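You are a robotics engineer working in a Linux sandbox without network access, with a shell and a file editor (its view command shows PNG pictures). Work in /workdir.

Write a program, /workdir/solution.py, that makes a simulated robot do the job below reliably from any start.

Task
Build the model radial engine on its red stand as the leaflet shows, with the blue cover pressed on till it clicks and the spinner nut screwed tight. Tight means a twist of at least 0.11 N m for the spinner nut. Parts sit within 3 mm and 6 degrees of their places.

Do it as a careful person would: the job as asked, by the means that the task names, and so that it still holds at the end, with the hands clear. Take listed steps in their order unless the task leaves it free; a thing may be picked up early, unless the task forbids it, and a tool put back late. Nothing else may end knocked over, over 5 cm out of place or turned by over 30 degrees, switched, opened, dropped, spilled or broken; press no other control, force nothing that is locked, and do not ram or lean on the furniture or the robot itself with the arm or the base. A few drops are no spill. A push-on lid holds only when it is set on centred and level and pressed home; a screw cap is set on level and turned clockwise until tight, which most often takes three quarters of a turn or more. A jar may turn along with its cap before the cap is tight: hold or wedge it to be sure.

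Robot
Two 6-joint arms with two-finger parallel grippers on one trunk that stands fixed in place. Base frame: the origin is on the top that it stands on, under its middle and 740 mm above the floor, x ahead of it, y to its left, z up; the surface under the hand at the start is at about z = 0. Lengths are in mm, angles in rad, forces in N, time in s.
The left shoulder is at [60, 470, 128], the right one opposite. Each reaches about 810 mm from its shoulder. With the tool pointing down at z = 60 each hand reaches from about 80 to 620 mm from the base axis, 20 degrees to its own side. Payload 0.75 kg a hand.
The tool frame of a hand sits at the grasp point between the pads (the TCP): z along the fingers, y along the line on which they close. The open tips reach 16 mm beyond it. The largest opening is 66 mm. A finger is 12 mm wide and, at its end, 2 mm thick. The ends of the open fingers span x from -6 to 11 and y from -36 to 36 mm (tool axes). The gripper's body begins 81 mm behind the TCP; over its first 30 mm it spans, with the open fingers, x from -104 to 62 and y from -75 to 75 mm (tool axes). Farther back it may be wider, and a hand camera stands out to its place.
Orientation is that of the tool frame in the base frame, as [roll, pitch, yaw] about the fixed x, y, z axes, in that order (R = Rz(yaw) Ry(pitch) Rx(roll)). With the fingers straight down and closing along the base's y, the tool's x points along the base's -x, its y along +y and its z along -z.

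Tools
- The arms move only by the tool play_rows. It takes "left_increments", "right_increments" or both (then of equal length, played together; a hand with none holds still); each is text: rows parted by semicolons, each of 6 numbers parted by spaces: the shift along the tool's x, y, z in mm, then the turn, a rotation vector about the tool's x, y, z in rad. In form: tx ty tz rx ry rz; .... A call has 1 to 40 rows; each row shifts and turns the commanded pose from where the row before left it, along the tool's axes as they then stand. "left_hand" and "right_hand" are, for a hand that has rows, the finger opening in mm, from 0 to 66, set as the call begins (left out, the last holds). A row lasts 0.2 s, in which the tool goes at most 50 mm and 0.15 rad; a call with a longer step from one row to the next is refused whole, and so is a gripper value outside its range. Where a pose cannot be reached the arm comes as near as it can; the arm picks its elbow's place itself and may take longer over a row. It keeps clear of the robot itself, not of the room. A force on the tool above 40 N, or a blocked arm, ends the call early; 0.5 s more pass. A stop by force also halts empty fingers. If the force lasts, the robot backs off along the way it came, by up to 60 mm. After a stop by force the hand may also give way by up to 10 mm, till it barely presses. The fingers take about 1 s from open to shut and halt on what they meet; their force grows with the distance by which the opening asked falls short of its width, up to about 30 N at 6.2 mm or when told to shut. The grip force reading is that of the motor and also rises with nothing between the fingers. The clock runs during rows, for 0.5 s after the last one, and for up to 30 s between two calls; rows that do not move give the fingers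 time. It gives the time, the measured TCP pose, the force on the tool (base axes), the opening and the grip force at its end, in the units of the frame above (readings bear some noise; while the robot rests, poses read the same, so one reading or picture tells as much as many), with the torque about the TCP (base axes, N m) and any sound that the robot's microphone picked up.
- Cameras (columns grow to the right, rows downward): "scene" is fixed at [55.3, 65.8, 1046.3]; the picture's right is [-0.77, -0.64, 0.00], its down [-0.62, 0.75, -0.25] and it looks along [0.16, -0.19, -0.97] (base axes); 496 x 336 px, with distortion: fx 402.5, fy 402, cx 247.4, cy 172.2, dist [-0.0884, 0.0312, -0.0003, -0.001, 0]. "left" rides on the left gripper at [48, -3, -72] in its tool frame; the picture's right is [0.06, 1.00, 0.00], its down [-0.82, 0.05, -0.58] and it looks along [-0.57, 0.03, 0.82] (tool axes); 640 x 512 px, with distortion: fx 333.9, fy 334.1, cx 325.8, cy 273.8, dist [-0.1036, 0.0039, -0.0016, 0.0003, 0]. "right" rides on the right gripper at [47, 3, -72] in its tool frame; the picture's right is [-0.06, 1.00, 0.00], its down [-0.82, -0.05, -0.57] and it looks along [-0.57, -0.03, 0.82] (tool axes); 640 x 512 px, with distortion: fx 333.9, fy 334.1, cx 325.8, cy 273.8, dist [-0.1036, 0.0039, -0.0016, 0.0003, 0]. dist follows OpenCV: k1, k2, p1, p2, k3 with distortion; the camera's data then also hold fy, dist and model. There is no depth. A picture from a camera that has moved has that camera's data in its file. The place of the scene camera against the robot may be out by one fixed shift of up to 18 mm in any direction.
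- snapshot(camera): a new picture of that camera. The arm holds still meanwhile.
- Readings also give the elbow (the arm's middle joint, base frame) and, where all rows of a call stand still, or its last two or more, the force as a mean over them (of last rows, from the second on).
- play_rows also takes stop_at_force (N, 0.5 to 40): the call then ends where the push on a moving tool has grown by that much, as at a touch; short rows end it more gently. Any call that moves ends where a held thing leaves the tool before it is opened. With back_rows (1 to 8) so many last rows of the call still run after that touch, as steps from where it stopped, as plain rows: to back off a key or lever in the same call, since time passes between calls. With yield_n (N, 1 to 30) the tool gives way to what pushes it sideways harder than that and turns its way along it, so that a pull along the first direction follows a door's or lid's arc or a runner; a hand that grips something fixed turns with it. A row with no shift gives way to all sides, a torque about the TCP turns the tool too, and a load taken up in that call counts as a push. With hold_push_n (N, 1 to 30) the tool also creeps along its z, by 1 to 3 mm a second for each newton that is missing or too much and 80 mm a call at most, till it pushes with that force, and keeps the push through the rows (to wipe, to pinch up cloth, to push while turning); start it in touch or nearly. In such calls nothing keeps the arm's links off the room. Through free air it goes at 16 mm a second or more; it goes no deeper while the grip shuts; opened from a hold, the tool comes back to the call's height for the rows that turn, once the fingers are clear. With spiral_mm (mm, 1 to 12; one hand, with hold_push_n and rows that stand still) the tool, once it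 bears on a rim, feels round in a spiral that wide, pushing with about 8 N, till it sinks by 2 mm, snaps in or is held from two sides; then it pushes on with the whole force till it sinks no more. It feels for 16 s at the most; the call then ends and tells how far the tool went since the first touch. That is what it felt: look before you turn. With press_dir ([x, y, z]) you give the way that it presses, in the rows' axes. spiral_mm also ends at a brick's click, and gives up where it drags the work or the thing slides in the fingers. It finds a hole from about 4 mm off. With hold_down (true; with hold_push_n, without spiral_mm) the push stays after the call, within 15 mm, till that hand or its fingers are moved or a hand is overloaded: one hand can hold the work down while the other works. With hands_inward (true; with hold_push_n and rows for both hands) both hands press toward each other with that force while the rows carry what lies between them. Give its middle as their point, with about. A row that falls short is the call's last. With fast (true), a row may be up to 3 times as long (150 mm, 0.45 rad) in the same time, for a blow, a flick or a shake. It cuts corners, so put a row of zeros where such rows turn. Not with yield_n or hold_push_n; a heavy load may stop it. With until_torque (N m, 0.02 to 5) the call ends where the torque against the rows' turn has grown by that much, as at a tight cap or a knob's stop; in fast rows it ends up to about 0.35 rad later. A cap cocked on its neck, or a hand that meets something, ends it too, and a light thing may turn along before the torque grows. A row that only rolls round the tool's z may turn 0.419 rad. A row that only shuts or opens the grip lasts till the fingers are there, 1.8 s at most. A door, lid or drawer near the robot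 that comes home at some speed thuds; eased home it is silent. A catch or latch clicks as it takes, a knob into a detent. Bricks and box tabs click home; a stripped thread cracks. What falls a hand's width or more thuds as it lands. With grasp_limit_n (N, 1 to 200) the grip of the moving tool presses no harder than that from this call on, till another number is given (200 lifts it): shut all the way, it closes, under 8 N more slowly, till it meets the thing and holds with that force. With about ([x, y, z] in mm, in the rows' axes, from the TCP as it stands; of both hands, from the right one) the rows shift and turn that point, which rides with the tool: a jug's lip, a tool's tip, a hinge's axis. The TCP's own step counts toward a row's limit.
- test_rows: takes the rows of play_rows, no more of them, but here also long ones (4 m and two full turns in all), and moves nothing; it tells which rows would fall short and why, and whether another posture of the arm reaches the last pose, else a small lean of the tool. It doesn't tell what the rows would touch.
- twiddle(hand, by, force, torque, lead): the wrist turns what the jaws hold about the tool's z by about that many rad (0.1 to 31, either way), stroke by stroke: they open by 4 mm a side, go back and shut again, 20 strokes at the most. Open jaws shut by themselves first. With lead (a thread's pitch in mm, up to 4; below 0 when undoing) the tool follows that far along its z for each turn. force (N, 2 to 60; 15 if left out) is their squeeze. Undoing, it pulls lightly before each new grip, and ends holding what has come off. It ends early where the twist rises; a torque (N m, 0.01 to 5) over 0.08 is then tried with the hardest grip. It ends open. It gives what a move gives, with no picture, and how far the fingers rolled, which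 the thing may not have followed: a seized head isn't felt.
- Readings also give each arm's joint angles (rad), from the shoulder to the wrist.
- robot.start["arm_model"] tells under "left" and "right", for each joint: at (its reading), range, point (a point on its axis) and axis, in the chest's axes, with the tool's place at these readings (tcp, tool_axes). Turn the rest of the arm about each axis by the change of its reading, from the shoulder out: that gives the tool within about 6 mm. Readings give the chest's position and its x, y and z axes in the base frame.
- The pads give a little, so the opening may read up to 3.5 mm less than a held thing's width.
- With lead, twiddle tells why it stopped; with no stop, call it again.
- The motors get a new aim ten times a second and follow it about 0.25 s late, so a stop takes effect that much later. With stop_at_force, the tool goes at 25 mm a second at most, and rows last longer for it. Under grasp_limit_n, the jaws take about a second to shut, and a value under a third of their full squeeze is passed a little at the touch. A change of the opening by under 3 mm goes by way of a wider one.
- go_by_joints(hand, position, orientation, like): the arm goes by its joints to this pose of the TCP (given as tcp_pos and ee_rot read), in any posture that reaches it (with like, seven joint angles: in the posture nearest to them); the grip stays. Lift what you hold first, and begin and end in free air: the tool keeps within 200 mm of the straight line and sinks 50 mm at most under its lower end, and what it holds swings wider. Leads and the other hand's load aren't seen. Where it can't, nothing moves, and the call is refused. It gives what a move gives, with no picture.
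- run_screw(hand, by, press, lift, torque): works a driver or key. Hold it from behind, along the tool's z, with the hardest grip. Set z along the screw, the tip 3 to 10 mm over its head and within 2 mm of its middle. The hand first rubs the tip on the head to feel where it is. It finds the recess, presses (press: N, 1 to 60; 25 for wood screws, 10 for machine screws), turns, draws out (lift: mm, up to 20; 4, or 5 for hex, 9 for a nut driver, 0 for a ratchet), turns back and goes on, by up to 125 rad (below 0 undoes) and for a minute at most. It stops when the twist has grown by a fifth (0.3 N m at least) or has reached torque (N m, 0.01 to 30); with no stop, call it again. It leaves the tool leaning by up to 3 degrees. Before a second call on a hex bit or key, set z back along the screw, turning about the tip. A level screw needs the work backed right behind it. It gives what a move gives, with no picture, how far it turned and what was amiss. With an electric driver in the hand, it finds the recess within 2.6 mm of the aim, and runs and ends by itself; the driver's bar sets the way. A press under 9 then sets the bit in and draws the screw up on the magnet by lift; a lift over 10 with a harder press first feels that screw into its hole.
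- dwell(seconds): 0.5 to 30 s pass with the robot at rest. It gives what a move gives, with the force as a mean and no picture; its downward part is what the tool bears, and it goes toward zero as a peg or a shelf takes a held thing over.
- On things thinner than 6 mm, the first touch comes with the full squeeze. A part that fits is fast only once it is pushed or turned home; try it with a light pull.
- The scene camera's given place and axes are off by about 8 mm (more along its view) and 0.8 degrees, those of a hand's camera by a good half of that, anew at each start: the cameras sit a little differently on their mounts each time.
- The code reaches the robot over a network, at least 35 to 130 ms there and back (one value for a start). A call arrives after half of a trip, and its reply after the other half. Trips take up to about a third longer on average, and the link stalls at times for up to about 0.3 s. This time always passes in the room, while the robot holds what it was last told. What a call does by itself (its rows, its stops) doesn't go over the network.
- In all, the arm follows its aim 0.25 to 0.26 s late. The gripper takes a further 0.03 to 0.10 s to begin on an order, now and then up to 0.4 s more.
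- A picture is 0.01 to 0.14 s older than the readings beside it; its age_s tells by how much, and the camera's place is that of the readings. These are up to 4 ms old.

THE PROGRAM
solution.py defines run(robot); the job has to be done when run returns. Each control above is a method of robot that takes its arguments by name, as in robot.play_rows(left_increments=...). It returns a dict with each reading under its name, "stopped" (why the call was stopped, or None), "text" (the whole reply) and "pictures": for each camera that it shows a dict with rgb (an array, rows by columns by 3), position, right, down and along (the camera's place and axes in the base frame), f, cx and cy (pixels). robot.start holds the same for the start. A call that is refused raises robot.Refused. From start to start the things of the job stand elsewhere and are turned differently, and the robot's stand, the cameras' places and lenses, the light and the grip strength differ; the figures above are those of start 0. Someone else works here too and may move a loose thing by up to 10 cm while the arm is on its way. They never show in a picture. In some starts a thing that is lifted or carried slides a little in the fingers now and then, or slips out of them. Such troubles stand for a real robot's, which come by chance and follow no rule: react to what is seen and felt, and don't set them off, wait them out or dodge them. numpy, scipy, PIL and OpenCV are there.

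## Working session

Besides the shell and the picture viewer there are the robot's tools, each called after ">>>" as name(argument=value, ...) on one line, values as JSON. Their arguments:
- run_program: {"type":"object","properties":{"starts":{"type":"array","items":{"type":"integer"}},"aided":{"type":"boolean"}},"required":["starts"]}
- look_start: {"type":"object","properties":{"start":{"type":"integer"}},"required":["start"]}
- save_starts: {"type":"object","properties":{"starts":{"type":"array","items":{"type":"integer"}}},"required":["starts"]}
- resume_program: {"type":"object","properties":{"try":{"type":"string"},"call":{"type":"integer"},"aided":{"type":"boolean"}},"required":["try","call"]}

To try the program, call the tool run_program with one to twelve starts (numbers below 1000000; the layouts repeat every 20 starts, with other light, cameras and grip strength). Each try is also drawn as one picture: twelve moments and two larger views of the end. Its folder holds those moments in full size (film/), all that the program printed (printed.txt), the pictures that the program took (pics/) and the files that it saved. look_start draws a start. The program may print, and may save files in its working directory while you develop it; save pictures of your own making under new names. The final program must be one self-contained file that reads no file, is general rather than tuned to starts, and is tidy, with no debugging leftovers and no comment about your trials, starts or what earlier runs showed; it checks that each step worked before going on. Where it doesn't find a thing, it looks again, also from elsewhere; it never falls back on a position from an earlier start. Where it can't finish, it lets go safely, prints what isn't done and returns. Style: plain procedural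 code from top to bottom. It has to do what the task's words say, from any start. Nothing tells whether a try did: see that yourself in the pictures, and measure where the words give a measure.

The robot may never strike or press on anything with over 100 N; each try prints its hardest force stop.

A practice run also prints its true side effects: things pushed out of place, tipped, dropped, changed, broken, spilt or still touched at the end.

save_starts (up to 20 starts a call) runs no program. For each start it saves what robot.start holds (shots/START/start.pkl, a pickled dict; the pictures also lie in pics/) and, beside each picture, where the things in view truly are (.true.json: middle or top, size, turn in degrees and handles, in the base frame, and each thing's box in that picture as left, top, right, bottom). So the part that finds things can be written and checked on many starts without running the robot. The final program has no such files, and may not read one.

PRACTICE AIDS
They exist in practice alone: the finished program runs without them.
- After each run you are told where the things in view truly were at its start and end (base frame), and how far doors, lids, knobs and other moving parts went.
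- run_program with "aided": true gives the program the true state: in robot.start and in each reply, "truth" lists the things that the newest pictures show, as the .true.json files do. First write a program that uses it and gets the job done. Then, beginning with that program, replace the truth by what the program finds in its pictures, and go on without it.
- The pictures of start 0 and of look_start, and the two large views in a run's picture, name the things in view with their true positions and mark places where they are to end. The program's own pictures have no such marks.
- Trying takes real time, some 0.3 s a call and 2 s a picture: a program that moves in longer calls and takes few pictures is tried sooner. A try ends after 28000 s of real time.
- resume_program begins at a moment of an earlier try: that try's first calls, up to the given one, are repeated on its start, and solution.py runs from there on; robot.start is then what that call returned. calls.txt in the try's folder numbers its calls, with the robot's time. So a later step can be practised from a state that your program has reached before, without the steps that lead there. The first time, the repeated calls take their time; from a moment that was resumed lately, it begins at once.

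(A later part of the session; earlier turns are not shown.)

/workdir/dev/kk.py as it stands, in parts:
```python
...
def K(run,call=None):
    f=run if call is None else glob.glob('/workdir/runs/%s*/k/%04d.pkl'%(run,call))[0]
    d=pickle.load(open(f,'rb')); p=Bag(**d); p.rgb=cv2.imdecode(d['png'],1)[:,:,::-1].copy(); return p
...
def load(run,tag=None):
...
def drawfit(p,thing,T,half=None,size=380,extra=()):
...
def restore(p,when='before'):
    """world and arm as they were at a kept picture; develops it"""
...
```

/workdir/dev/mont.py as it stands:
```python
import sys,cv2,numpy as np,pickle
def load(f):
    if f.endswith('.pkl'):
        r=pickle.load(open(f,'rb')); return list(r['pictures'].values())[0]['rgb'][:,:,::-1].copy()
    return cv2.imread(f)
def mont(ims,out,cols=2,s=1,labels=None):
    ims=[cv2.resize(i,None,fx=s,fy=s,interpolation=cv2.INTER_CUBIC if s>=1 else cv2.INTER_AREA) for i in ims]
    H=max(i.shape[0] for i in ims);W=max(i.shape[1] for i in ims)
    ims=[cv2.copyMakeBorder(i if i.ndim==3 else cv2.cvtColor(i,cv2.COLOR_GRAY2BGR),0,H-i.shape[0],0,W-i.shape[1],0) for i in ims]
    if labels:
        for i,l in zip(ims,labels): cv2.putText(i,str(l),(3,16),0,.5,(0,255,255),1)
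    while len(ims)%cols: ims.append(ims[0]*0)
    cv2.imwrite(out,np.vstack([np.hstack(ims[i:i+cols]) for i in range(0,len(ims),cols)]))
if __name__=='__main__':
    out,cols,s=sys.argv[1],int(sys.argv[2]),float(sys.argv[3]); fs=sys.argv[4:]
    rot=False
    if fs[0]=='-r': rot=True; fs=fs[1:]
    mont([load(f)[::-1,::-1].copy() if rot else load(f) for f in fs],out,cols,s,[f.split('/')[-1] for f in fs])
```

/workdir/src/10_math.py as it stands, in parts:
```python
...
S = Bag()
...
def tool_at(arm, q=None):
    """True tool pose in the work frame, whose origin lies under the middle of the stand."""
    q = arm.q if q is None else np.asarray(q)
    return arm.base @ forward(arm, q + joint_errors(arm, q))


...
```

>>> run_program(starts=[60,43,48], aided=true)

```text
start 60: the program ran to its end; ended at 683 s after 418 calls; force stops 0; side effects: none; picture: runs/017_start60/film.png
truly, at the start (base frame, mm): exhaust ring middle [401.0, -246.0, 23.0], turned -90.0 degrees; finned cylinder middle [384.0, 71.0, 25.0], turned 124.0 degrees; finned cylinder middle [424.0, 163.0, 25.0], turned -12.0 degrees; finned cylinder middle [346.0, 149.0, 25.0], turned 76.0 degrees; finned cylinder middle [173.0, 22.0, 14.0], turned -78.0 degrees; finned cylinder middle [456.0, 100.0, 25.0], turned 46.0 degrees; finned cylinder middle [299.0, 50.0, 25.0], turned -177.0 degrees; finned cylinder middle [166.0, -124.0, 12.0], turned -90.0 degrees; ignition ring middle [289.0, -282.0, 23.0], turned -90.0 degrees; gear housing middle [194.0, -344.0, 15.0], turned 57.0 degrees; wooden propeller middle [185.0, 220.0, 12.0], turned -87.0 degrees; hub spacer middle [223.0, -178.0, 22.0], turned -90.0 degrees; blue cover middle [293.0, -186.0, 28.0], turned -90.0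 degrees; spinner nut middle [223.0, -234.0, 30.0], turned -90.0 degrees; crankcase middle [373.0, -50.0, 73.0], turned -90.0 degrees; engine project board middle [335.0, -50.0, 13.0], turned -90.0 degrees
truly, at the end (base frame, mm): exhaust ring middle [373.0, -50.0, 38.0], turned -53.0 degrees; finned cylinder middle [361.0, 2.0, 59.0], turned 103.0 degrees; finned cylinder middle [361.0, -102.0, 59.0], turned -103.0 degrees; finned cylinder middle [407.0, -8.0, 59.0], turned 51.0 degrees; finned cylinder middle [407.0, -92.0, 59.0], turned -51.0 degrees; finned cylinder middle [325.0, -27.0, 59.0], turned 154.0 degrees; finned cylinder middle [427.0, -50.0, 59.0], turned 0.0 degrees; finned cylinder middle [325.0, -73.0, 59.0], turned -154.0 degrees; ignition ring middle [289.0, -282.0, 23.0], turned -90.0 degrees; gear housing middle [194.0, -345.0, 15.0], turned 57.0 degrees; wooden propeller middle [185.0, 220.0, 12.0], turned -87.0 degrees; hub spacer middle [223.0, -178.0, 22.0], turned -90.0 degrees; blue cover middle [373.0, -50.0, 77.0], turned 144.0 degrees; spinner nut middle [223.0, -234.0, 30.0], turned -90.0 degrees; red tape gun middle [369.0, -606.0, 29.0], turned 10.0 degrees; address label middle [360.0, -790.0, 75.0], turned -90.0 degrees
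Trying again: no hand can take the ignition ring as it lies
Trying again: no hand can take the ignition ring as it lies
Trying again: no hand can take the ignition ring as it lies
Trying again: no hand can take the ignition ring as it lies
Trying again: no hand can take the ignition ring as it lies
Trying again: no hand can take the ignition ring as it lies
Trying again: no hand can take the ignition ring as it lies
Trying again: no hand can take the ignition ring as it lies
Trying again: no hand can take the ignition ring as it lies
Trying again: no hand can take the ignition ring as it lies
Trying again: no hand can take the ignition ring as it lies
Trying again: no hand can take the ignition ring as it lies
Not done: the ignition ring could not be fitted

start 43: the program crashed; ended at 743 s after 489 calls; force stops 0; side effects: re prop is still touched; picture: runs/017_start43/film.png
truly, at the start (base frame, mm): exhaust ring middle [401.0, -196.0, 23.0], turned -90.0 degrees; finned cylinder middle [435.0, 140.0, 25.0], turned -15.0 degrees; finned cylinder middle [458.0, 333.0, 14.0], turned -87.0 degrees; finned cylinder middle [378.0, 246.0, 26.0], turned -134.0 degrees; finned cylinder middle [509.0, 267.0, 14.0], turned 12.0 degrees; finned cylinder middle [177.0, -31.0, 14.0], turned -100.0 degrees; finned cylinder middle [308.0, 168.0, 27.0], turned -35.0 degrees; finned cylinder middle [259.0, 310.0, 14.0], turned -123.0 degrees; ignition ring middle [289.0, -232.0, 23.0], turned -90.0 degrees; gear housing middle [161.0, -203.0, 9.0], turned 51.0 degrees; wooden propeller middle [188.0, 165.0, 13.0], turned -91.0 degrees; hub spacer middle [223.0, -128.0, 22.0], turned -90.0 degrees; blue cover middle [293.0, -136.0, 28.0], turned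 -90.0 degrees; spinner nut middle [223.0, -184.0, 30.0], turned -90.0 degrees; crankcase middle [373.0, 0.0, 73.0], turned -90.0 degrees; engine project board middle [335.0, 0.0, 13.0], turned -90.0 degrees
truly, at the end (base frame, mm): exhaust ring middle [373.0, 0.0, 38.0], turned 31.0 degrees; finned cylinder middle [407.0, -42.0, 59.0], turned -51.0 degrees; finned cylinder middle [362.0, 52.0, 59.0], turned 103.0 degrees; finned cylinder middle [427.0, 0.0, 59.0], turned 0.0 degrees; finned cylinder middle [325.0, 23.0, 59.0], turned 154.0 degrees; finned cylinder middle [325.0, -23.0, 59.0], turned -154.0 degrees; finned cylinder middle [406.0, 42.0, 59.0], turned 51.0 degrees; finned cylinder middle [361.0, -52.0, 59.0], turned -103.0 degrees; ignition ring middle [373.0, 1.0, 78.0], turned 28.0 degrees; gear housing middle [373.0, 0.0, 96.0], turned 144.0 degrees; wooden propeller middle [374.0, 0.0, 145.0], turned 110.0 degrees; hub spacer middle [223.0, -128.0, 22.0], turned -90.0 degrees; blue cover middle [373.0, 0.0, 77.0], turned 28.0 degrees; spinner nut middle [223.0, -184.0, 30.0], turned -90.0 degrees; crankcase middle [373.0, 0.0, 73.0], turned -90.0 degrees; engine project board middle [335.0, 0.0, 13.0], turned -90.0 degrees
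  r = _umath_linalg.det(a, signature=signature)
Traceback (most recent call last):
  File "solution.py", line 1947, in run
    build()
    ~~~~~^^
  File "solution.py", line 1936, in build
    mount(name, slot)
    ~~~~~^^^^^^^^^^^^
  File "solution.py", line 1748, in mount
    pick_up(move)
    ~~~~~~~^^^^^^
  File "solution.py", line 1606, in pick_up
    check_in_hand(arm, look(arm), 2)
    ~~~~~~~~~~~~~^^^^^^^^^^^^^^^^^^^
  File "solution.py", line 1535, in check_in_hand
    slid = refit(thing, pic, (2.5, .5, 3), (4, 8, 2.5), tool, pads[:3, 3])
  File "solution.py", line 1131, in refit
    fit = best_fit(jolted(np.array(starts)))
  File "solution.py", line 1129, in best_fit
    return max(fits, key=lambda fit: fit.score - .002 * np.sum(prior(fit.pose @ pivot) ** 2))
  File "solution.py", line 1129, in <lambda>
    return max(fits, key=lambda fit: fit.score - .002 * np.sum(prior(fit.pose @ pivot) ** 2))
                                                               ~~~~~^^^^^^^^^^^^^^^^^^
  File "solution.py", line 930, in <lambda>
    return lambda U: (difference(U, T).reshape(2, 3) @ axes[:3, :3]).ravel() / scale
                      ~~~~~~~~~~^^^^^^
  File "solution.py", line 58, in difference
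    return np.concatenate([(A - B)[..., :3, 3], rotvec(A @ inv(B))], -1)
                                                ~~~~~~^^^^^^^^^^^^
  File "solution.py", line 43, in rotvec
    return Rotation.from_matrix(R[..., :3, :3]).as_rotvec()
           ~~~~~~~~~~~~~~~~~~~~^^^^^^^^^^^^^^^^
  File "scipy/spatial/transform/_rotation.pyx", line 1159, in scipy.spatial.transform._rotation.Rotation.from_matrix
numpy.linalg.LinAlgError: SVD did not converge

start 48: the program ran to its end; ended at 707 s after 457 calls; force stops 0; side effects: none; picture: runs/017_start48/film.png
truly, at the start (base frame, mm): exhaust ring middle [351.0, -146.0, 23.0], turned -90.0 degrees; finned cylinder middle [240.0, 208.0, 26.0], turned -73.0 degrees; finned cylinder middle [301.0, 172.0, 25.0], turned -140.0 degrees; finned cylinder middle [191.0, 286.0, 25.0], turned 120.0 degrees; finned cylinder middle [103.0, 121.0, 14.0], turned -78.0 degrees; finned cylinder middle [329.0, 291.0, 25.0], turned 167.0 degrees; finned cylinder middle [202.0, 367.0, 14.0], turned -26.0 degrees; finned cylinder middle [122.0, 275.0, 14.0], turned -107.0 degrees; ignition ring middle [239.0, -182.0, 23.0], turned -90.0 degrees; gear housing middle [144.0, -269.0, 9.0], turned -133.0 degrees; wooden propeller middle [181.0, 98.0, 24.0], turned -90.0 degrees; hub spacer middle [173.0, -78.0, 22.0], turned -90.0 degrees; blue cover middle [243.0, -86.0, 28.0], turned -90.0 degrees; spinner nut middle [173.0, -134.0, 30.0], turned -90.0 degrees; crankcase middle [323.0, 50.0, 73.0], turned -90.0 degrees; engine project board middle [285.0, 50.0, 13.0], turned -90.0 degrees
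truly, at the end (base frame, mm): exhaust ring middle [323.0, 50.0, 38.0], turned 123.0 degrees; finned cylinder middle [312.0, -3.0, 59.0], turned -103.0 degrees; finned cylinder middle [357.0, 8.0, 59.0], turned -51.0 degrees; finned cylinder middle [275.0, 73.0, 59.0], turned 154.0 degrees; finned cylinder middle [357.0, 92.0, 59.0], turned 51.0 degrees; finned cylinder middle [311.0, 102.0, 59.0], turned 103.0 degrees; finned cylinder middle [377.0, 49.0, 59.0], turned 0.0 degrees; finned cylinder middle [275.0, 26.0, 59.0], turned -154.0 degrees; ignition ring middle [323.0, 50.0, 78.0], turned 69.0 degrees; gear housing middle [323.0, 50.0, 96.0], turned 28.0 degrees; wooden propeller middle [181.0, 98.0, 24.0], turned -90.0 degrees; hub spacer middle [173.0, -78.0, 22.0], turned -90.0 degrees; blue cover middle [323.0, 50.0, 77.0], turned -91.0 degrees; spinner nut middle [173.0, -134.0, 30.0], turned -90.0 degrees; red tape gun middle [319.0, -506.0, 29.0], turned 10.0 degrees; address label middle [310.0, -690.0, 75.0], turned -90.0 degrees
truly, parts that move: brown carton left top flap turns from 90 (shut) to 0 (open) degrees: 0 at the start, 0 to 0 on the way, 0 at the end
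Trying again: the gear housing is not where it was
Trying again: the gear housing did not stay on the engine
Trying again: no hand can take the gear housing as it lies
Trying again: no hand can take the gear housing as it lies
Trying again: no hand can take the gear housing as it lies
Trying again: no hand can take the gear housing as it lies
Trying again: no hand can take the gear housing as it lies
Trying again: no hand can take the gear housing as it lies
Trying again: no hand can take the gear housing as it lies
Trying again: no hand can take the gear housing as it lies
Trying again: no hand can take the gear housing as it lies
Trying again: no hand can take the gear housing as it lies
Not done: the gear housing could not be fitted
```

```bash
cd /workdir; grep -v -E "in hand|engine \(|squares|spot|misfit" runs/017_start60/dbg.txt | cut -c1-160 | head -150
```

```text
[23   37] tips [ 0.13  0.27  0.06  0.07 -0.09  0.21] 0.47 251
[45   74] tips [ 0.37  0.2  -0.11  0.15 -0.16  0.2 ] 0.47 251
[45   74] STATE exhaust 0 cpu 11
[45   74] MOVE right exhaust ring (28.3 -195.5 18.0 | -0.0 -0.0 0.4) seat 0.2 grip (-3.1 -58.2 14.8 | 10.0 0.0 180.0)
[48   86]    place exhaust ring (28.6 -195.4 17.2 | 0.1 0.1 -51.9) moved (0.3 0.1 -0.8 | 0.1 0.1 -7.3) 0.75 0.93 T:-1 -1 +1 z23 y-90 t0 E0 0 0
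[50   90]    at grip [-0.39  0.69  0.38]
[51   92]    shut 9.2 29.8
[62  112]    lined up 1 [0.63 0.25]
[62  112]    over gate [ 1.05  0.21 10.04]
[63  113]    by arm [ 0.09 -0.53  1.52]
[65  115]    gate 6 [ 0.09 -0.63  1.27]
[66  117]    down [ 0.22 -0.05 -1.16]
[71  123]    place exhaust ring (0.3 0.8 32.1 | -0.1 0.1 -13.4) moved (-0.3 -0.0 0.1 | 0.9 -0.4 1.8) 0.73 0.79 T:-0 -1 +1 z38 y-53 t0 E0 0 0
[71  123]    ON exhaust ring (-0.2 0.2 -0.9 | -0.1 0.2 1.7)
[71  123] STATE cylinder 0 cpu 15
[71  123] MOVE right finned cylinder (-74.2 100.5 23.0 | -0.0 0.0 -177.0) seat 1.2 grip (-4.9 0.0 11.0 | 0.0 -0.0 0.0)
[74  129]    place finned cylinder (-74.3 100.5 23.1 | 0.4 0.5 -177.0) moved (-0.1 0.0 0.1 | 0.4 0.5 -0.1) 0.68 0.87 T:-0 -0 -0 z25 y-177 t0 E0 0 0
[79  136]    unsettled [-0.09 -0.54 -0.37 -0.09 -0.07  0.06]
[79  136]    at grip [ 0.11 -0.53 -0.37]
[80  138]    shut 22.1 29.6
[90  156]    lined up 3 [ 0.12 -0.29]
[90  156]    over gate [ 0.27  0.12 23.92]
[91  158]    by arm [-0.76 -0.33 16.76]
[93  159]    gate 18.5 [-1.04 -0.32 16.51]
[110  175]    lined up 13 [ 0.05 -0.56]
[110  175]    over gate [-0.14 -0.26 20.98]
[111  177]    by arm [-1.44 -0.42 15.81]
[113  178]    gate 18.5 [-1.19 -0.33 15.37]
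[114  181]    down [-0.7  -0.05  1.97]
[119  187]    place finned cylinder (52.9 0.3 58.3 | -0.4 4.3 -0.2) moved (-0.3 -0.1 -0.2 | -0.1 2.8 -0.2) 0.67 0.89 T:+1 -0 -1 z59 y0 t2 E0 0 0
[119  187]    ON finned cylinder (-0.9 0.1 1.1 | -0.3 4.3 -0.1)
[119  187] STATE cylinder 1 cpu 20
[119  187] MOVE left finned cylinder (-27.0 199.9 23.0 | 0.0 -0.0 76.6) seat 0.6 grip (-3.4 1.8 10.3 | -9.9 8.1 -1.4)
[123  197]    place finned cylinder (-27.0 200.0 23.2 | 0.4 0.1 76.4) moved (0.0 0.1 0.2 | 0.4 0.1 -0.2) 0.59 0.91 T:+0 -1 -0 z25 y77 t0 E0 0 0
[125  201]    at grip [-0.61 -0.27 -0.08]
[126  203]    shut 21.8 30.4
[137  218]    lined up 3 [0.32 0.  ]
[137  218]    over gate [ 0.02 -0.5  22.81]
[138  219]    by arm [ 0.03 -0.13 17.32]
[140  220]    gate 18.5 [-0.01 -0.44 17.03]
[146  227]    lined up 2 [ 0.19 -0.15]
[146  227]    over gate [ 0.02 -0.29 22.6 ]
[147  229]    by arm [-0.48  0.41 13.81]
[149  230]    gate 18.5 [-0.55  0.51 12.8 ]
[150  233]    down [-0.25  0.22  1.89]
[155  240]    place finned cylinder (33.6 41.8 57.7 | -2.0 3.2 51.2) moved (0.3 -0.8 -3.0 | -3.4 1.1 0.1) 0.66 0.92 T:+0 +0 -1 z59 y51 t3 E0 0 0
[155  240]    ON finned cylinder (-0.2 -0.4 -1.0 | 1.0 3.6 -0.2)
[155  240] STATE cylinder 6 cpu 25
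[155  240] MOVE right finned cylinder (-200.8 72.6 12.0 | -0.0 0.0 -78.1) seat 0.6 grip (-3.4 0.0 10.5 | 0.0 8.0 0.0)
[159  251]    place finned cylinder (-200.9 72.4 11.8 | -0.2 0.1 -78.1) moved (-0.1 -0.1 -0.2 | -0.2 0.1 0.0) 0.65 0.88 T:+1 -1 +0 z14 y-78 t0 E0 0 0
[161  255]    at grip [-0.81 -0.24 -0.34]
[162  257]    shut 22.1 30.0
[177  276]    lined up 7 [-0.14 -0.12]
[177  276]    over gate [-0.    0.19 20.71]
[178  278]    by arm [-0.52 -0.18 16.63]
[180  279]    gate 18.5 [-0.61 -0.14 15.71]
[181  282]    down [0.1  0.21 0.89]
[186  288]    place finned cylinder (33.6 -41.0 58.3 | 2.9 3.4 -51.7) moved (-0.5 -0.0 0.7 | 3.1 1.4 -0.5) 0.65 0.93 T:+0 -1 -1 z59 y-51 t2 E0 0 0
[186  288]    ON finned cylinder (-0.4 0.1 1.3 | -0.7 4.2 -0.4)
[186  288] STATE cylinder 2 cpu 29
[186  288] MOVE left finned cylinder (11.5 121.9 23.0 | 0.0 -0.0 123.7) seat 2.0 grip (0.5 -1.3 7.6 | 8.0 32.4 6.2)
[190  300]    place finned cylinder (11.7 121.7 22.7 | -0.4 -0.7 124.0) moved (0.1 -0.3 -0.3 | -0.4 -0.7 0.3) 0.57 0.89 T:-1 -0 +0 z25 y124 t0 E0 0 0
[195  306]    unsettled [-0.57 -0.25  0.09 -0.13  0.02  0.  ]
[195  306]    at grip [ 0.1  -0.61  0.04]
[196  308]    shut 22.1 30.1
[207  322]    lined up 3 [-0.07 -0.37]
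[207  322]    over gate [-0.02 -0.05 22.22]
[208  323]    by arm [-0.47  0.22 14.88]
[210  325]    gate 18.5 [-0.53  0.11 14.74]
[211  328]    down [0.1  0.15 2.09]
[216  334]    place finned cylinder (-12.0 52.1 57.1 | -3.2 -0.2 103.3) moved (-0.5 -0.1 -3.0 | -3.8 -1.2 0.9) 0.56 0.90 T:-0 +0 -0 z59 y103 t2 E0 0 0
[216  334]    ON finned cylinder (-0.0 0.5 -0.7 | 0.5 3.3 0.7)
[216  334] STATE cylinder 5 cpu 32
[216  334] MOVE left finned cylinder (51.8 213.5 23.0 | -0.0 -0.0 -12.5) park (-140.0 0.0 23.0 | 0.0 0.0 60.0) 1.7 grip (-4.9 0.0 11.0 | 0.0 -0.0 0.0)
[219  341]    place finned cylinder (51.5 213.7 23.4 | -0.5 0.8 -12.7) moved (-0.3 0.2 0.4 | -0.5 0.8 -0.2) 0.64 0.84 T:-0 -1 -0 z25 y-12 t0 E0 0 0
[221  345]    at grip [ 0.11 -0.66 -0.48]
[222  347]    shut 22.1 30.3
[236  369]    place finned cylinder (-140.6 0.2 23.0 | -0.1 -0.1 59.8) moved (0.1 0.5 -0.0 | -0.1 -0.1 0.1) 0.66 0.84 T:+1 +0 +0 z25 y60 t0 E0 0 0
[236  369] MOVE right finned cylinder (-140.6 0.2 23.0 | -0.1 -0.1 59.8) seat 0.1 grip (-3.4 0.0 10.5 | 0.0 8.0 0.0)
[240  380]    place finned cylinder (-140.4 0.2 22.7 | -0.5 -0.5 59.5) moved (0.2 -0.0 -0.2 | -0.3 -0.4 -0.2) 0.63 0.89 T:+1 +0 +0 z25 y60 t0 E0 0 0
[242  384]    at grip [ 0.19 -0.13 -0.18]
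[243  386]    shut 22.1 29.8
[252  402]    lined up 1 [-0.03  0.25]
[252  402]    over gate [ 0.46  0.59 22.96]
[253  404]    by arm [-0.07 -0.24 12.85]
[255  405]    gate 18.5 [-0.29  0.02 12.87]
[256  408]    down [-0.26 -0.29  1.78]
[261  414]    place finned cylinder (-11.2 -51.5 58.3 | 3.9 -0.4 -103.1) moved (0.4 0.3 -1.6 | 5.4 -2.3 -0.1) 0.65 0.88 T:-1 -1 -1 z59 y-103 t2 E0 0 0
[261  414]    ON finned cylinder (-0.4 0.1 1.1 | -0.4 3.7 -0.4)
[261  414] STATE cylinder 3 cpu 37
[261  414] MOVE left finned cylinder (83.0 150.0 23.0 | 0.0 -0.0 45.9) park (-140.0 90.0 23.0 | 0.0 0.0 90.0) 1.9 grip (-12.6 0.0 10.5 | -0.0 -8.0 180.0)
[265  425]    place finned cylinder (83.0 150.0 23.1 | 0.8 1.8 46.1) moved (0.1 0.0 0.1 | 0.8 1.8 0.1) 0.63 0.89 T:+0 +0 -0 z25 y46 t0 E0 0 0
[267  429]    at grip [0.24 1.04 0.19]
[268  431]    shut 22.1 30.1
[282  452]    place finned cylinder (-140.1 87.6 23.3 | -0.2 -1.0 90.5) moved (0.1 0.0 0.3 | -0.2 -1.0 0.4) 0.58 0.91 T:+0 -0 -0 z25 y90 t0 E0 0 0
[282  452] MOVE left finned cylinder (-140.1 87.6 23.3 | -0.2 -1.0 90.5) seat 0.1 grip (-3.4 0.0 10.5 | 0.0 8.0 0.0)
[285  460]    place finned cylinder (-140.1 87.6 23.3 | 0.3 -0.5 90.3) moved (0.0 -0.0 0.0 | 0.5 0.5 -0.1) 0.65 0.91 T:+0 -0 -0 z25 y90 t0 E0 0 0
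[288  466]    at grip [-0.73 -0.55  0.22]
[289  468]    shut 22.1 30.1
[309  498]    lined up 10 [-0.56 -0.15]
[309  498]    over gate [ 0.76 -0.13 25.01]
[310  500]    by arm [ 0.47  0.81 17.32]
[312  501]    gate 18.5 [ 0.46  0.13 17.66]
[317  507]    lined up 1 [-0.29  0.31]
[317  507]    over gate [ 0.67 -0.59 24.1 ]
[318  509]    by arm [ 1.32 -0.02 16.41]
[320  510]    gate 18.5 [ 0.77 -0.06 14.25]
[321  513]    down [0.52 0.03 2.49]
[326  519]    place finned cylinder (-47.6 22.9 58.3 | -2.2 -2.6 154.4) moved (-0.4 0.1 -1.7 | -4.0 -3.7 -0.2) 0.66 0.88 T:-1 +0 -1 z59 y154 t2 E0 0 0
[326  519]    ON finned cylinder (-0.3 0.2 1.7 | 0.9 3.2 0.1)
[326  519] STATE cylinder 4 cpu 44
[326  519] MOVE right finned cylinder (-205.5 -73.6 12.2 | 69.4 -69.1 -69.1) park (-140.0 -60.0 23.0 | 0.0 0.0 30.0) 4.3 grip (0.0 10.3 12.7 | -50.0 -0.0 -90.0)
[330  534]    place finned cylinder (-205.8 -73.6 12.8 | 68.6 -71.8 -66.9) moved (-0.3 0.1 0.6 | -2.4 -1.7 -0.5) 0.62 0.80 T:+1 -1 -1 z12 y-90 t90 E0 0 0
[332  538]    at grip [-0.27  0.3   0.07]
[333  540]    shut 56.1 30.3
[348  568]    place finned cylinder (-139.2 -59.4 23.2 | 1.4 -0.2 27.1) moved (0.4 -0.4 0.2 | 1.4 -0.2 -2.9) 0.58 0.63 T:+0 -0 -0 z25 y25 t0 E0 0 0
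[348  568] MOVE right finned cylinder (-139.2 -59.4 23.2 | 1.4 -0.2 27.1) seat 0.1 grip (-3.4 0.0 10.5 | 0.0 8.0 0.0)
[351  575]    place finned cylinder (-139.0 -60.1 23.0 | -0.3 -0.3 25.1) moved (0.1 -0.7 -0.2 | -1.7 -0.1 -2.0) 0.64 0.83 T:+0 +0 -0 z25 y25 t0 E0 0 0
[355  581]    at grip [ 0.51 -1.08  0.66]
[356  582]    shut 22.1 29.8
[373  606]    lined up 8 [ 0.2  -0.09]
[373  606]    over gate [ 0.34  0.16 21.91]
[374  608]    by arm [-0.22 -0.56 14.88]
[376  609]    gate 18.5 [ 0.06 -0.02 14.91]
[377  612]    down [0.47 0.24 4.01]
[382  618]    place finned cylinder (-47.7 -23.0 58.0 | 1.9 -2.5 -154.4) moved (-0.3 -0.4 -2.4 | 3.1 -1.8 0.2) 0.67 0.89 T:-1 -0 -1 z59 y-154 t2 E0 0 0
[382  618]    ON finned cylinder (-0.1 -0.1 1.6 | -0.7 2.8 -0.2)
[382  618] STATE cover 0 cpu 50
[382  618] MOVE right blue cover (-79.9 -136.2 18.1 | -0.0 0.0 -1.3) seat 1.2 grip (3.1 0.0 25.5 | 0.0 -0.0 0.0)
[385  624]    place blue cover (-80.0 -136.0 18.0 | 0.1 -0.2 112.6) moved (-0.1 0.1 -0.0 | 0.1 -0.1 -6.1) 0.64 0.93 T:-0 +0 +0 z28 y-90 t0 E0 0 0
[387  628]    at grip [ 0.55 -0.51 -0.31]
[388  630]    shut 30.7 30.4
[397  645]    lined up 1 [ 0.4  -0.81]
[397  645]    over gate [-0.22 -0.99 72.17]
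[398  648]    by arm [-0.44 -1.29 59.87]
[400  649]    gate 67.5 [-0.24 -1.58 60.38]
[405  654]    lined up 2 [ 0.1  -0.09]
[405  654]    over gate [ 0.08 -0.07 40.63]
[406  656]    by arm [-0.12 -0.41 33.37]
[408  657]    gate 38.5 [-0.09 -0.49 33.15]
[411  663]    reply play_rows None {'heard': 'snap'}
[411  663]    down [ 0.4  -0.04 -0.77]
[416  669]    place blue cover (0.1 0.3 67.9 | -0.1 0.1 -15.4) moved (-0.2 -0.2 1.2 | 0.3 -0.0 -0.1) 0.57 0.90 T:-0 -0 -1 z77 y144 t0 E0 0 0
[416  669]    ON blue cover (0.3 -0.2 0.5 | -0.2 0.0 -0.5)
[416  669] STATE ignition 0 cpu 54
[416  669] TROUBLE no hand can take the ignition ring as it lies
[416  669] TROUBLE no hand can take the ignition ring as it lies
[416  669] TROUBLE no hand can take the ignition ring as it lies
[416  669] TROUBLE no hand can take the ignition ring as it lies
[416  669] TROUBLE no hand can take the ignition ring as it lies
```

```bash
cd /workdir; sed -n '/STATE ignition/,$p' runs/017_start43/dbg.txt | cut -c1-175 | grep -v "engine ("; echo; sed -n '/STATE housing/,$p' runs/017_start48/dbg.txt | grep -v "engine (" | cut -c1-175 | head -40
```

```text
[377  574] STATE ignition 0 cpu 50
[377  574] MOVE right ignition ring (-84.0 -232.1 17.4 | 0.0 -0.0 -0.2) seat 0.8 grip (5.8 0.0 17.3 | 0.0 10.0 0.0)
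[380  582]    place ignition ring (-84.0 -232.4 18.1 | -0.6 0.7 76.3) moved (-0.0 -0.3 0.7 | -0.6 0.7 1.5) 0.62 1.00 T:-0 +0 +0 z23 y-90 t0 E0 0 0
[383  587]    at grip [ 0.07 -0.35 -0.51]
[384  588]    shut 43.5 28.0
[388  593]    in hand  (-0.7 -0.1 -0.2 | -0.6 -2.6 -0.4) 0.56 0.98 (0.55 0.56) w 43.5 T:-0 -0 +1 z60 y-90 t1 E0 0 0
[391  600]    in hand SLID (0.1 0.2 -0.6 | 1.2 3.9 0.3) 0.58 0.90 (0.52 0.55) w 43.5 T:+0 -0 -0 z151 y27 t2 E0 0 0
[394  605]    in hand  (0.5 -0.0 -0.7 | -0.2 -1.5 -0.1) 0.61 0.86 (0.57 0.58) w 43.5 T:-0 +0 -1 z91 y30 t3 E0 0 0
[398  609]    lined up 2 [-0.29 -0.3 ]
[398  609]    over gate [-0.28  0.17 17.38]
[399  610]    by arm [ 0.2  -0.3  11.51]
[401  611]    in hand  (-0.0 0.0 -0.2 | -0.7 -0.4 -0.2) 0.55 0.84 (0.51 0.50) w 43.5 T:-1 +0 -1 z90 y28 t1 E0 0 0
[401  611]    gate 12.8 [ 0.76  0.48 12.21]
[404  614]    in hand  (-0.0 -0.2 0.2 | -0.8 2.3 -0.2) 0.57 0.84 (0.52 0.53) w 43.5 T:-0 +0 -1 z95 y28 t1 E0 0 0
[408  618]    lined up 3 [ 0.13 -0.05]
[408  618]    over gate [ 0.22  0.18 18.01]
[409  620]    by arm [1.07 0.24 7.52]
[411  621]    in hand  (0.2 0.3 -0.1 | 0.1 -1.3 0.4) 0.62 0.85 (0.57 0.56) w 43.5 T:-1 +0 -2 z85 y28 t3 E0 0 0
[411  621]    gate 12.8 [ 0.74 -0.12  7.83]
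[412  623]    down [0.85 0.67 1.32]
[417  628]    place ignition ring (0.6 0.6 73.9 | -0.6 1.3 -165.2) moved (0.2 -1.0 -3.3 | 0.8 -0.9 -1.3) 0.71 0.80 T:-1 +0 -1 z78 y28 t0 E0 0 0
[417  628]    ON ignition ring (-1.0 0.7 -1.3 | 0.3 -1.4 -1.1)
[417  628] STATE housing 0 cpu 54
[417  628] MOVE right gear housing (-212.3 -203.2 0.0 | -0.0 0.0 11.9) seat 0.8 grip (5.8 0.0 17.6 | 0.0 10.0 0.0)
[420  635]    place gear housing (-212.5 -202.9 1.0 | 0.9 -0.0 101.7) moved (-0.1 0.3 1.0 | 0.9 -0.0 -0.3) 0.68 0.87 T:+0 +0 -1 z9 y51 t0 E0 0 0
[422  639]    at grip [-0.14 -0.74  0.65]
[423  640]    shut 30.8 28.0
[427  645]    in hand  (-0.0 0.0 0.3 | 0.2 0.1 -0.4) 0.47 0.74 (0.41 0.41) w 30.8 T:+1 +0 -0 z46 y51 t1 E0 0 0
[430  652]    in hand  (-0.1 0.0 -0.1 | 0.0 0.0 -0.1) 0.47 0.80 (0.42 0.42) w 30.8 T:+0 +1 -1 z156 y145 t1 E0 0 0
[433  655]    lined up 1 [ 0.72 -0.1 ]
[433  655]    over gate [ 0.45 -0.55 53.41]
[434  657]    by arm [ 0.19 -0.55 40.96]
[436  658]    in hand  (0.0 0.0 -0.2 | -0.1 -0.2 0.0) 0.52 0.76 (0.45 0.46) w 30.8 T:-0 -0 -1 z136 y145 t1 E0 0 0
[436  658]    gate 48 [ 0.12 -0.41 41.62]
[439  661]    in hand  (0.0 0.0 0.0 | -0.1 -0.1 0.0) 0.48 0.82 (0.43 0.43) w 30.8 T:-0 -0 -1 z118 y144 t1 E0 0 0
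[440  662]    lined up 1 [0.2  0.24]
[440  662]    over gate [ 0.33  0.2  22.14]
[441  664]    by arm [-0.2  -0.86 13.52]
[443  665]    in hand  (0.1 -0.1 -0.6 | 0.2 -0.3 0.1) 0.49 0.82 (0.44 0.45) w 30.8 T:-0 +0 -1 z109 y144 t1 E0 0 0
[443  665]    gate 19 [-0.21 -0.93 14.07]
[444  668]    down [-0.12 -1.14  1.8 ]
[449  673]    place gear housing (0.6 0.3 88.6 | -0.6 0.6 -165.4) moved (-0.5 1.1 -1.2 | 0.8 -0.6 0.1) 0.68 0.75 T:-1 -0 -2 z96 y144 t0 E0 0 0
[449  673]    ON gear housing (0.5 -0.0 0.7 | 0.6 -0.8 -0.2)
[449  673] STATE propeller 0 cpu 58
[449  673] MOVE left wooden propeller (-181.7 165.7 8.0 | 0.3 -39.5 88.9) seat 2.5 grip (0.3 0.1 25.2 | 2.5 -9.7 14.3)
[453  690]    place wooden propeller (-183.6 164.4 9.4 | -0.4 -36.6 89.0) moved (-1.9 -1.4 1.4 | -0.9 2.9 0.1) 0.54 0.86 T:+1 +1 -1 z13 y-91 t37 E0 0 0
[455  694]    at grip [ 0.11 -0.79  0.22]
[456  696]    shut 24.6 28.2
[460  700]    in hand SLID (-0.5 0.1 0.1 | 1.9 1.0 3.1) 0.42 0.84 (0.20 0.38) w 24.6 T:+1 +1 -2 z48 y-94 t36 E0 0 0
[464  713]    in hand  (0.0 -0.1 -0.0 | 0.8 0.1 0.0) 0.42 0.70 (0.35 0.35) w 24.6 T:+0 -1 -2 z147 y111 t2 E0 0 0
[468  716]    lined up 3 [0.09 0.1 ]
[468  716]    over gate [-0.08 -0.09 33.02]
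[469  718]    by arm [ 0.21  0.26 22.14]
[471  719]    in hand  (0.5 -0.0 -0.3 | -0.4 2.0 0.1) 0.40 0.68 (0.33 0.34) w 24.6 T:-0 -1 -2 z132 y111 t3 E0 0 0
[471  719]    gate 29 [ 0.12  1.6  22.49]
[473  723]    down [0.45 0.98 3.33]
[478  728]    place wooden propeller (-0.2 1.4 110.1 | 1.6 -0.4 -70.2) moved (-0.9 -0.4 0.2 | 1.3 -0.6 -1.2) 0.49 0.82 T:+1 -1 -3 z113 y110 t1 E0 0 0
[478  728]    ON wooden propeller (-0.8 -0.1 3.5 | 1.0 1.3 -1.5)
[478  728] MOVE left wooden propeller (-0.2 1.4 110.1 | 1.6 -0.4 -70.2) seat 0.3 grip (0.3 0.0 19.7 | 0.0 -10.0 0.0)
[481  732]    place wooden propeller (0.2 2.9 112.0 | 2.5 -1.2 -70.3) moved (0.6 1.4 2.0 | 0.8 -0.8 0.3) 0.51 0.79 T:+1 -3 -5 z113 y110 t1 E0 0 0
[484  737]    at grip [0.86 0.22 0.6 ]
[485  738]    shut 24.6 28.5

[400  611] STATE housing 0 cpu 53
[400  611] MOVE right gear housing (-179.1 -319.5 0.0 | -0.0 -0.0 -8.3) seat 1.2 grip (8.4 0.0 17.2 | 0.0 20.0 0.0)
[403  619]    place gear housing (-179.2 -319.2 1.0 | 0.2 -0.7 64.6) moved (-0.0 0.3 1.0 | 0.2 -0.7 -2.1) 0.40 0.81 T:+0 +0 -1 z9 y-133 t0
[403  619] TROUBLE the gear housing is not where it was
[409  626]   spot gear housing [-180.6  -320.52   18.  ] 0.86 0.69 0.88 (-179.3 -319.3 0.4 | -0.0 -0.4 4.4)
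[409  626] MOVE right gear housing (-179.4 -319.3 0.0 | -0.0 -0.0 4.4) seat 1.2 grip (8.4 0.0 17.2 | 0.0 20.0 0.0)
[412  632]    place gear housing (-179.2 -319.4 1.4 | -0.2 -0.5 62.2) moved (0.2 -0.0 1.4 | -0.2 -0.5 -2.3) 0.46 0.82 T:+0 +0 -1 z9 y-133 t0
[416  638]    at grip [-0.32 -0.3  -0.44]
[417  639]    shut 30.6 33.0
[421  644]    in hand  (-0.3 -0.1 0.2 | -0.0 -0.1 -0.4) 0.46 0.69 (0.38 0.38) w 30.6 T:+1 +1 -2 z44 y-133 t1
[424  653]    in hand  (0.1 0.0 -0.5 | 0.0 0.0 -0.1) 0.65 0.93 (0.63 0.63) w 30.6 T:-0 +0 -1 z156 y29 t0 E0 0 0
[427  656]    lined up 2 [-0.32 -0.98]
[427  656]    over gate [-0.68 -0.85 51.09]
[428  658]    by arm [-0.24 -0.79 43.42]
[430  659]    in hand  (0.0 0.0 -0.1 | -0.1 0.0 -0.1) 0.68 0.89 (0.64 0.64) w 30.6 T:-0 +0 -2 z139 y29 t2 E0 0 0
[430  659]    gate 48 [-0.12 -0.83 41.98]
[433  662]    in hand  (-0.0 0.1 0.1 | -0.4 0.0 -0.1) 0.68 0.92 (0.65 0.66) w 30.6 T:-1 -0 -2 z117 y29 t1 E0 0 0
[436  665]    lined up 2 [ 0.02 -0.05]
[436  665]    over gate [ 0.05  0.02 23.12]
[437  667]    by arm [-0.02 -0.09 16.08]
[439  668]    in hand  (-0.0 -0.0 0.1 | 0.2 0.2 -0.1) 0.62 0.93 (0.60 0.61) w 30.6 T:-0 -0 -1 z115 y29 t0 E0 0 0
[439  668]    gate 19 [-0.02 -0.36 10.28]
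[440  670]    down [-0.23 -0.59 -3.03]
[445  676]    place gear housing (-2.5 -0.6 102.4 | -0.5 0.8 -138.2) moved (-2.7 1.0 -1.2 | 0.9 0.1 -0.3) 0.41 0.67 T:+2 +1 -16 z96 y28 t0 E0 0 0
[445  676] TROUBLE the gear housing did not stay on the engine
[455  696]   spot gear housing [ 53.2  -70.99  32.3 ] 0.39 0.46 0.87 (57.5 -56.9 29.5 | 122.9 55.4 -71.1)
[455  696]   spot gear housing [43.2  43.01 32.3 ] 0.37 0.63 0.84 (54.8 38.2 34.3 | -129.2 46.6 82.7)
[455  696]   spot gear housing [-12.8   59.01  32.3 ] 0.31 0.57 0.78 (-20.9 56.6 27.7 | 44.6 105.8 -22.8)
[455  696]   spot gear housing [-66.8  -40.99  32.3 ] 0.31 0.29 0.77 (-69.5 -36.1 28.0 | 137.8 37.0 -80.5)
[455  696] TROUBLE no hand can take the gear housing as it lies
[455  696] TROUBLE no hand can take the gear housing as it lies
[455  696] TROUBLE no hand can take the gear housing as it lies
[455  696] TROUBLE no hand can take the gear housing as it lies
[455  696] TROUBLE no hand can take the gear housing as it lies
[455  696] TROUBLE no hand can take the gear housing as it lies
[455  696] TROUBLE no hand can take the gear housing as it lies
[455  696] TROUBLE no hand can take the gear housing as it lies
[455  696] TROUBLE no hand can take the gear housing as it lies
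[455  696] TROUBLE no hand can take the gear housing as it lies
[455  696] GIVEN UP the gear housing could not be fitted
```

```bash
cd /workdir; sed -n '/STATE housing/,$p' runs/017_start48/dbg.txt | grep "engine (" | cut -c1-175 | head; sed -n '440,446p' runs/017_start48/calls.txt | cut -c1-420; cat > /tmp/h.py <<'E'
exec(open('/workdir/dev/kk.py').read())
log,aims=pickle.load(open('/workdir/runs/017_start48/log.pkl','rb'))
p=K('017_start48',445); arm=restore(p); arm.drift*=0
for l in log:
    if 437<=l[0]<=445 and l[2]=='right': print(l[0],l[3],tool_at(arm,l[5])[:3,3],l[7],l[8],(l[5]-aims[l[0]][1])*1e3)
ims=[]
for run,c in (('017_start48',403),('017_start48',439),('017_start48',445),('017_start43',471),('017_start43',478),('017_start43',481)):
    p=K(run,c); arm=restore(p,'after'); th=S.parts['housing' if '48' in run else 'propeller'][0]
    if th.pose is None: restore(p)
    ims.append(drawfit(p,th,th.pose,half=130,size=520))
mont(ims,'/workdir/v/a.png',3,1,list(range(6)))
E
./py /tmp/h.py
```

```text
[424  653]    engine (1.3 0.3 0.5 | 0.0 -0.1 -0.3) 0.49 242 grid [ 0.48  0.45  0.71  0.04  0.07 -0.03]
[430  659]    engine (1.3 0.2 0.6 | -0.0 -0.0 0.1) 0.46 248 grid [0.65 0.42 0.52 0.12 0.1  0.01]
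[433  662]    engine (1.3 0.3 0.8 | -0.1 -0.0 -0.3) 0.44 181 grid [ 0.47  0.46  0.79  0.19 -0.02 -0.05]
[439  668]    engine (1.2 0.3 1.0 | -0.1 -0.1 0.0) 0.46 178 grid [ 0.43  0.44  0.42  0.1   0.01 -0.02]
[445  676]    engine (0.9 -0.8 1.1 | -0.1 -0.1 -0.2) 0.42 211 grid [ 0.15  0.38  0.96  0.17 -0.07  0.08]
440 670.5 s play_rows
441 671.6 s play_rows
442 673.0 s play_rows
443 675.2 s play_rows
444 676.3 s dwell
445 676.4 s snapshot
446 683.4 s play_rows
437 play_rows [ -5.13  -6.16 123.97] 30.6 32.8 [ 1.21  0.08  9.47 -0.78 -3.17  0.66]
438 dwell [ -5.13  -6.26 123.47] 30.6 33.2 [ 1.13 -0.06 11.39 -0.87 -4.94  0.87]
440 play_rows [ -5.15  -6.2  110.35] 30.6 33.0 [ 0.48  6.3   5.22  1.53 10.45  1.81]
441 play_rows [ -5.24  -6.7  110.15] 30.6 33.1 [-0.11 25.04  7.39  3.09  1.75 -0.22]
442 play_rows [ -5.24  -6.7  110.45] 38.6 0.0 [-0.11 24.87  6.68  3.15  2.63 -0.36]
443 play_rows [-16.28 -14.73 151.31] 38.6 0.0 [ 1.91 39.66 19.43 -3.51 -9.89  7.48]
444 dwell [-16.38 -14.83 151.61] 38.6 0.0 [ 2.02 39.04 19.48 -3.51 -9.31  7.5 ]
```

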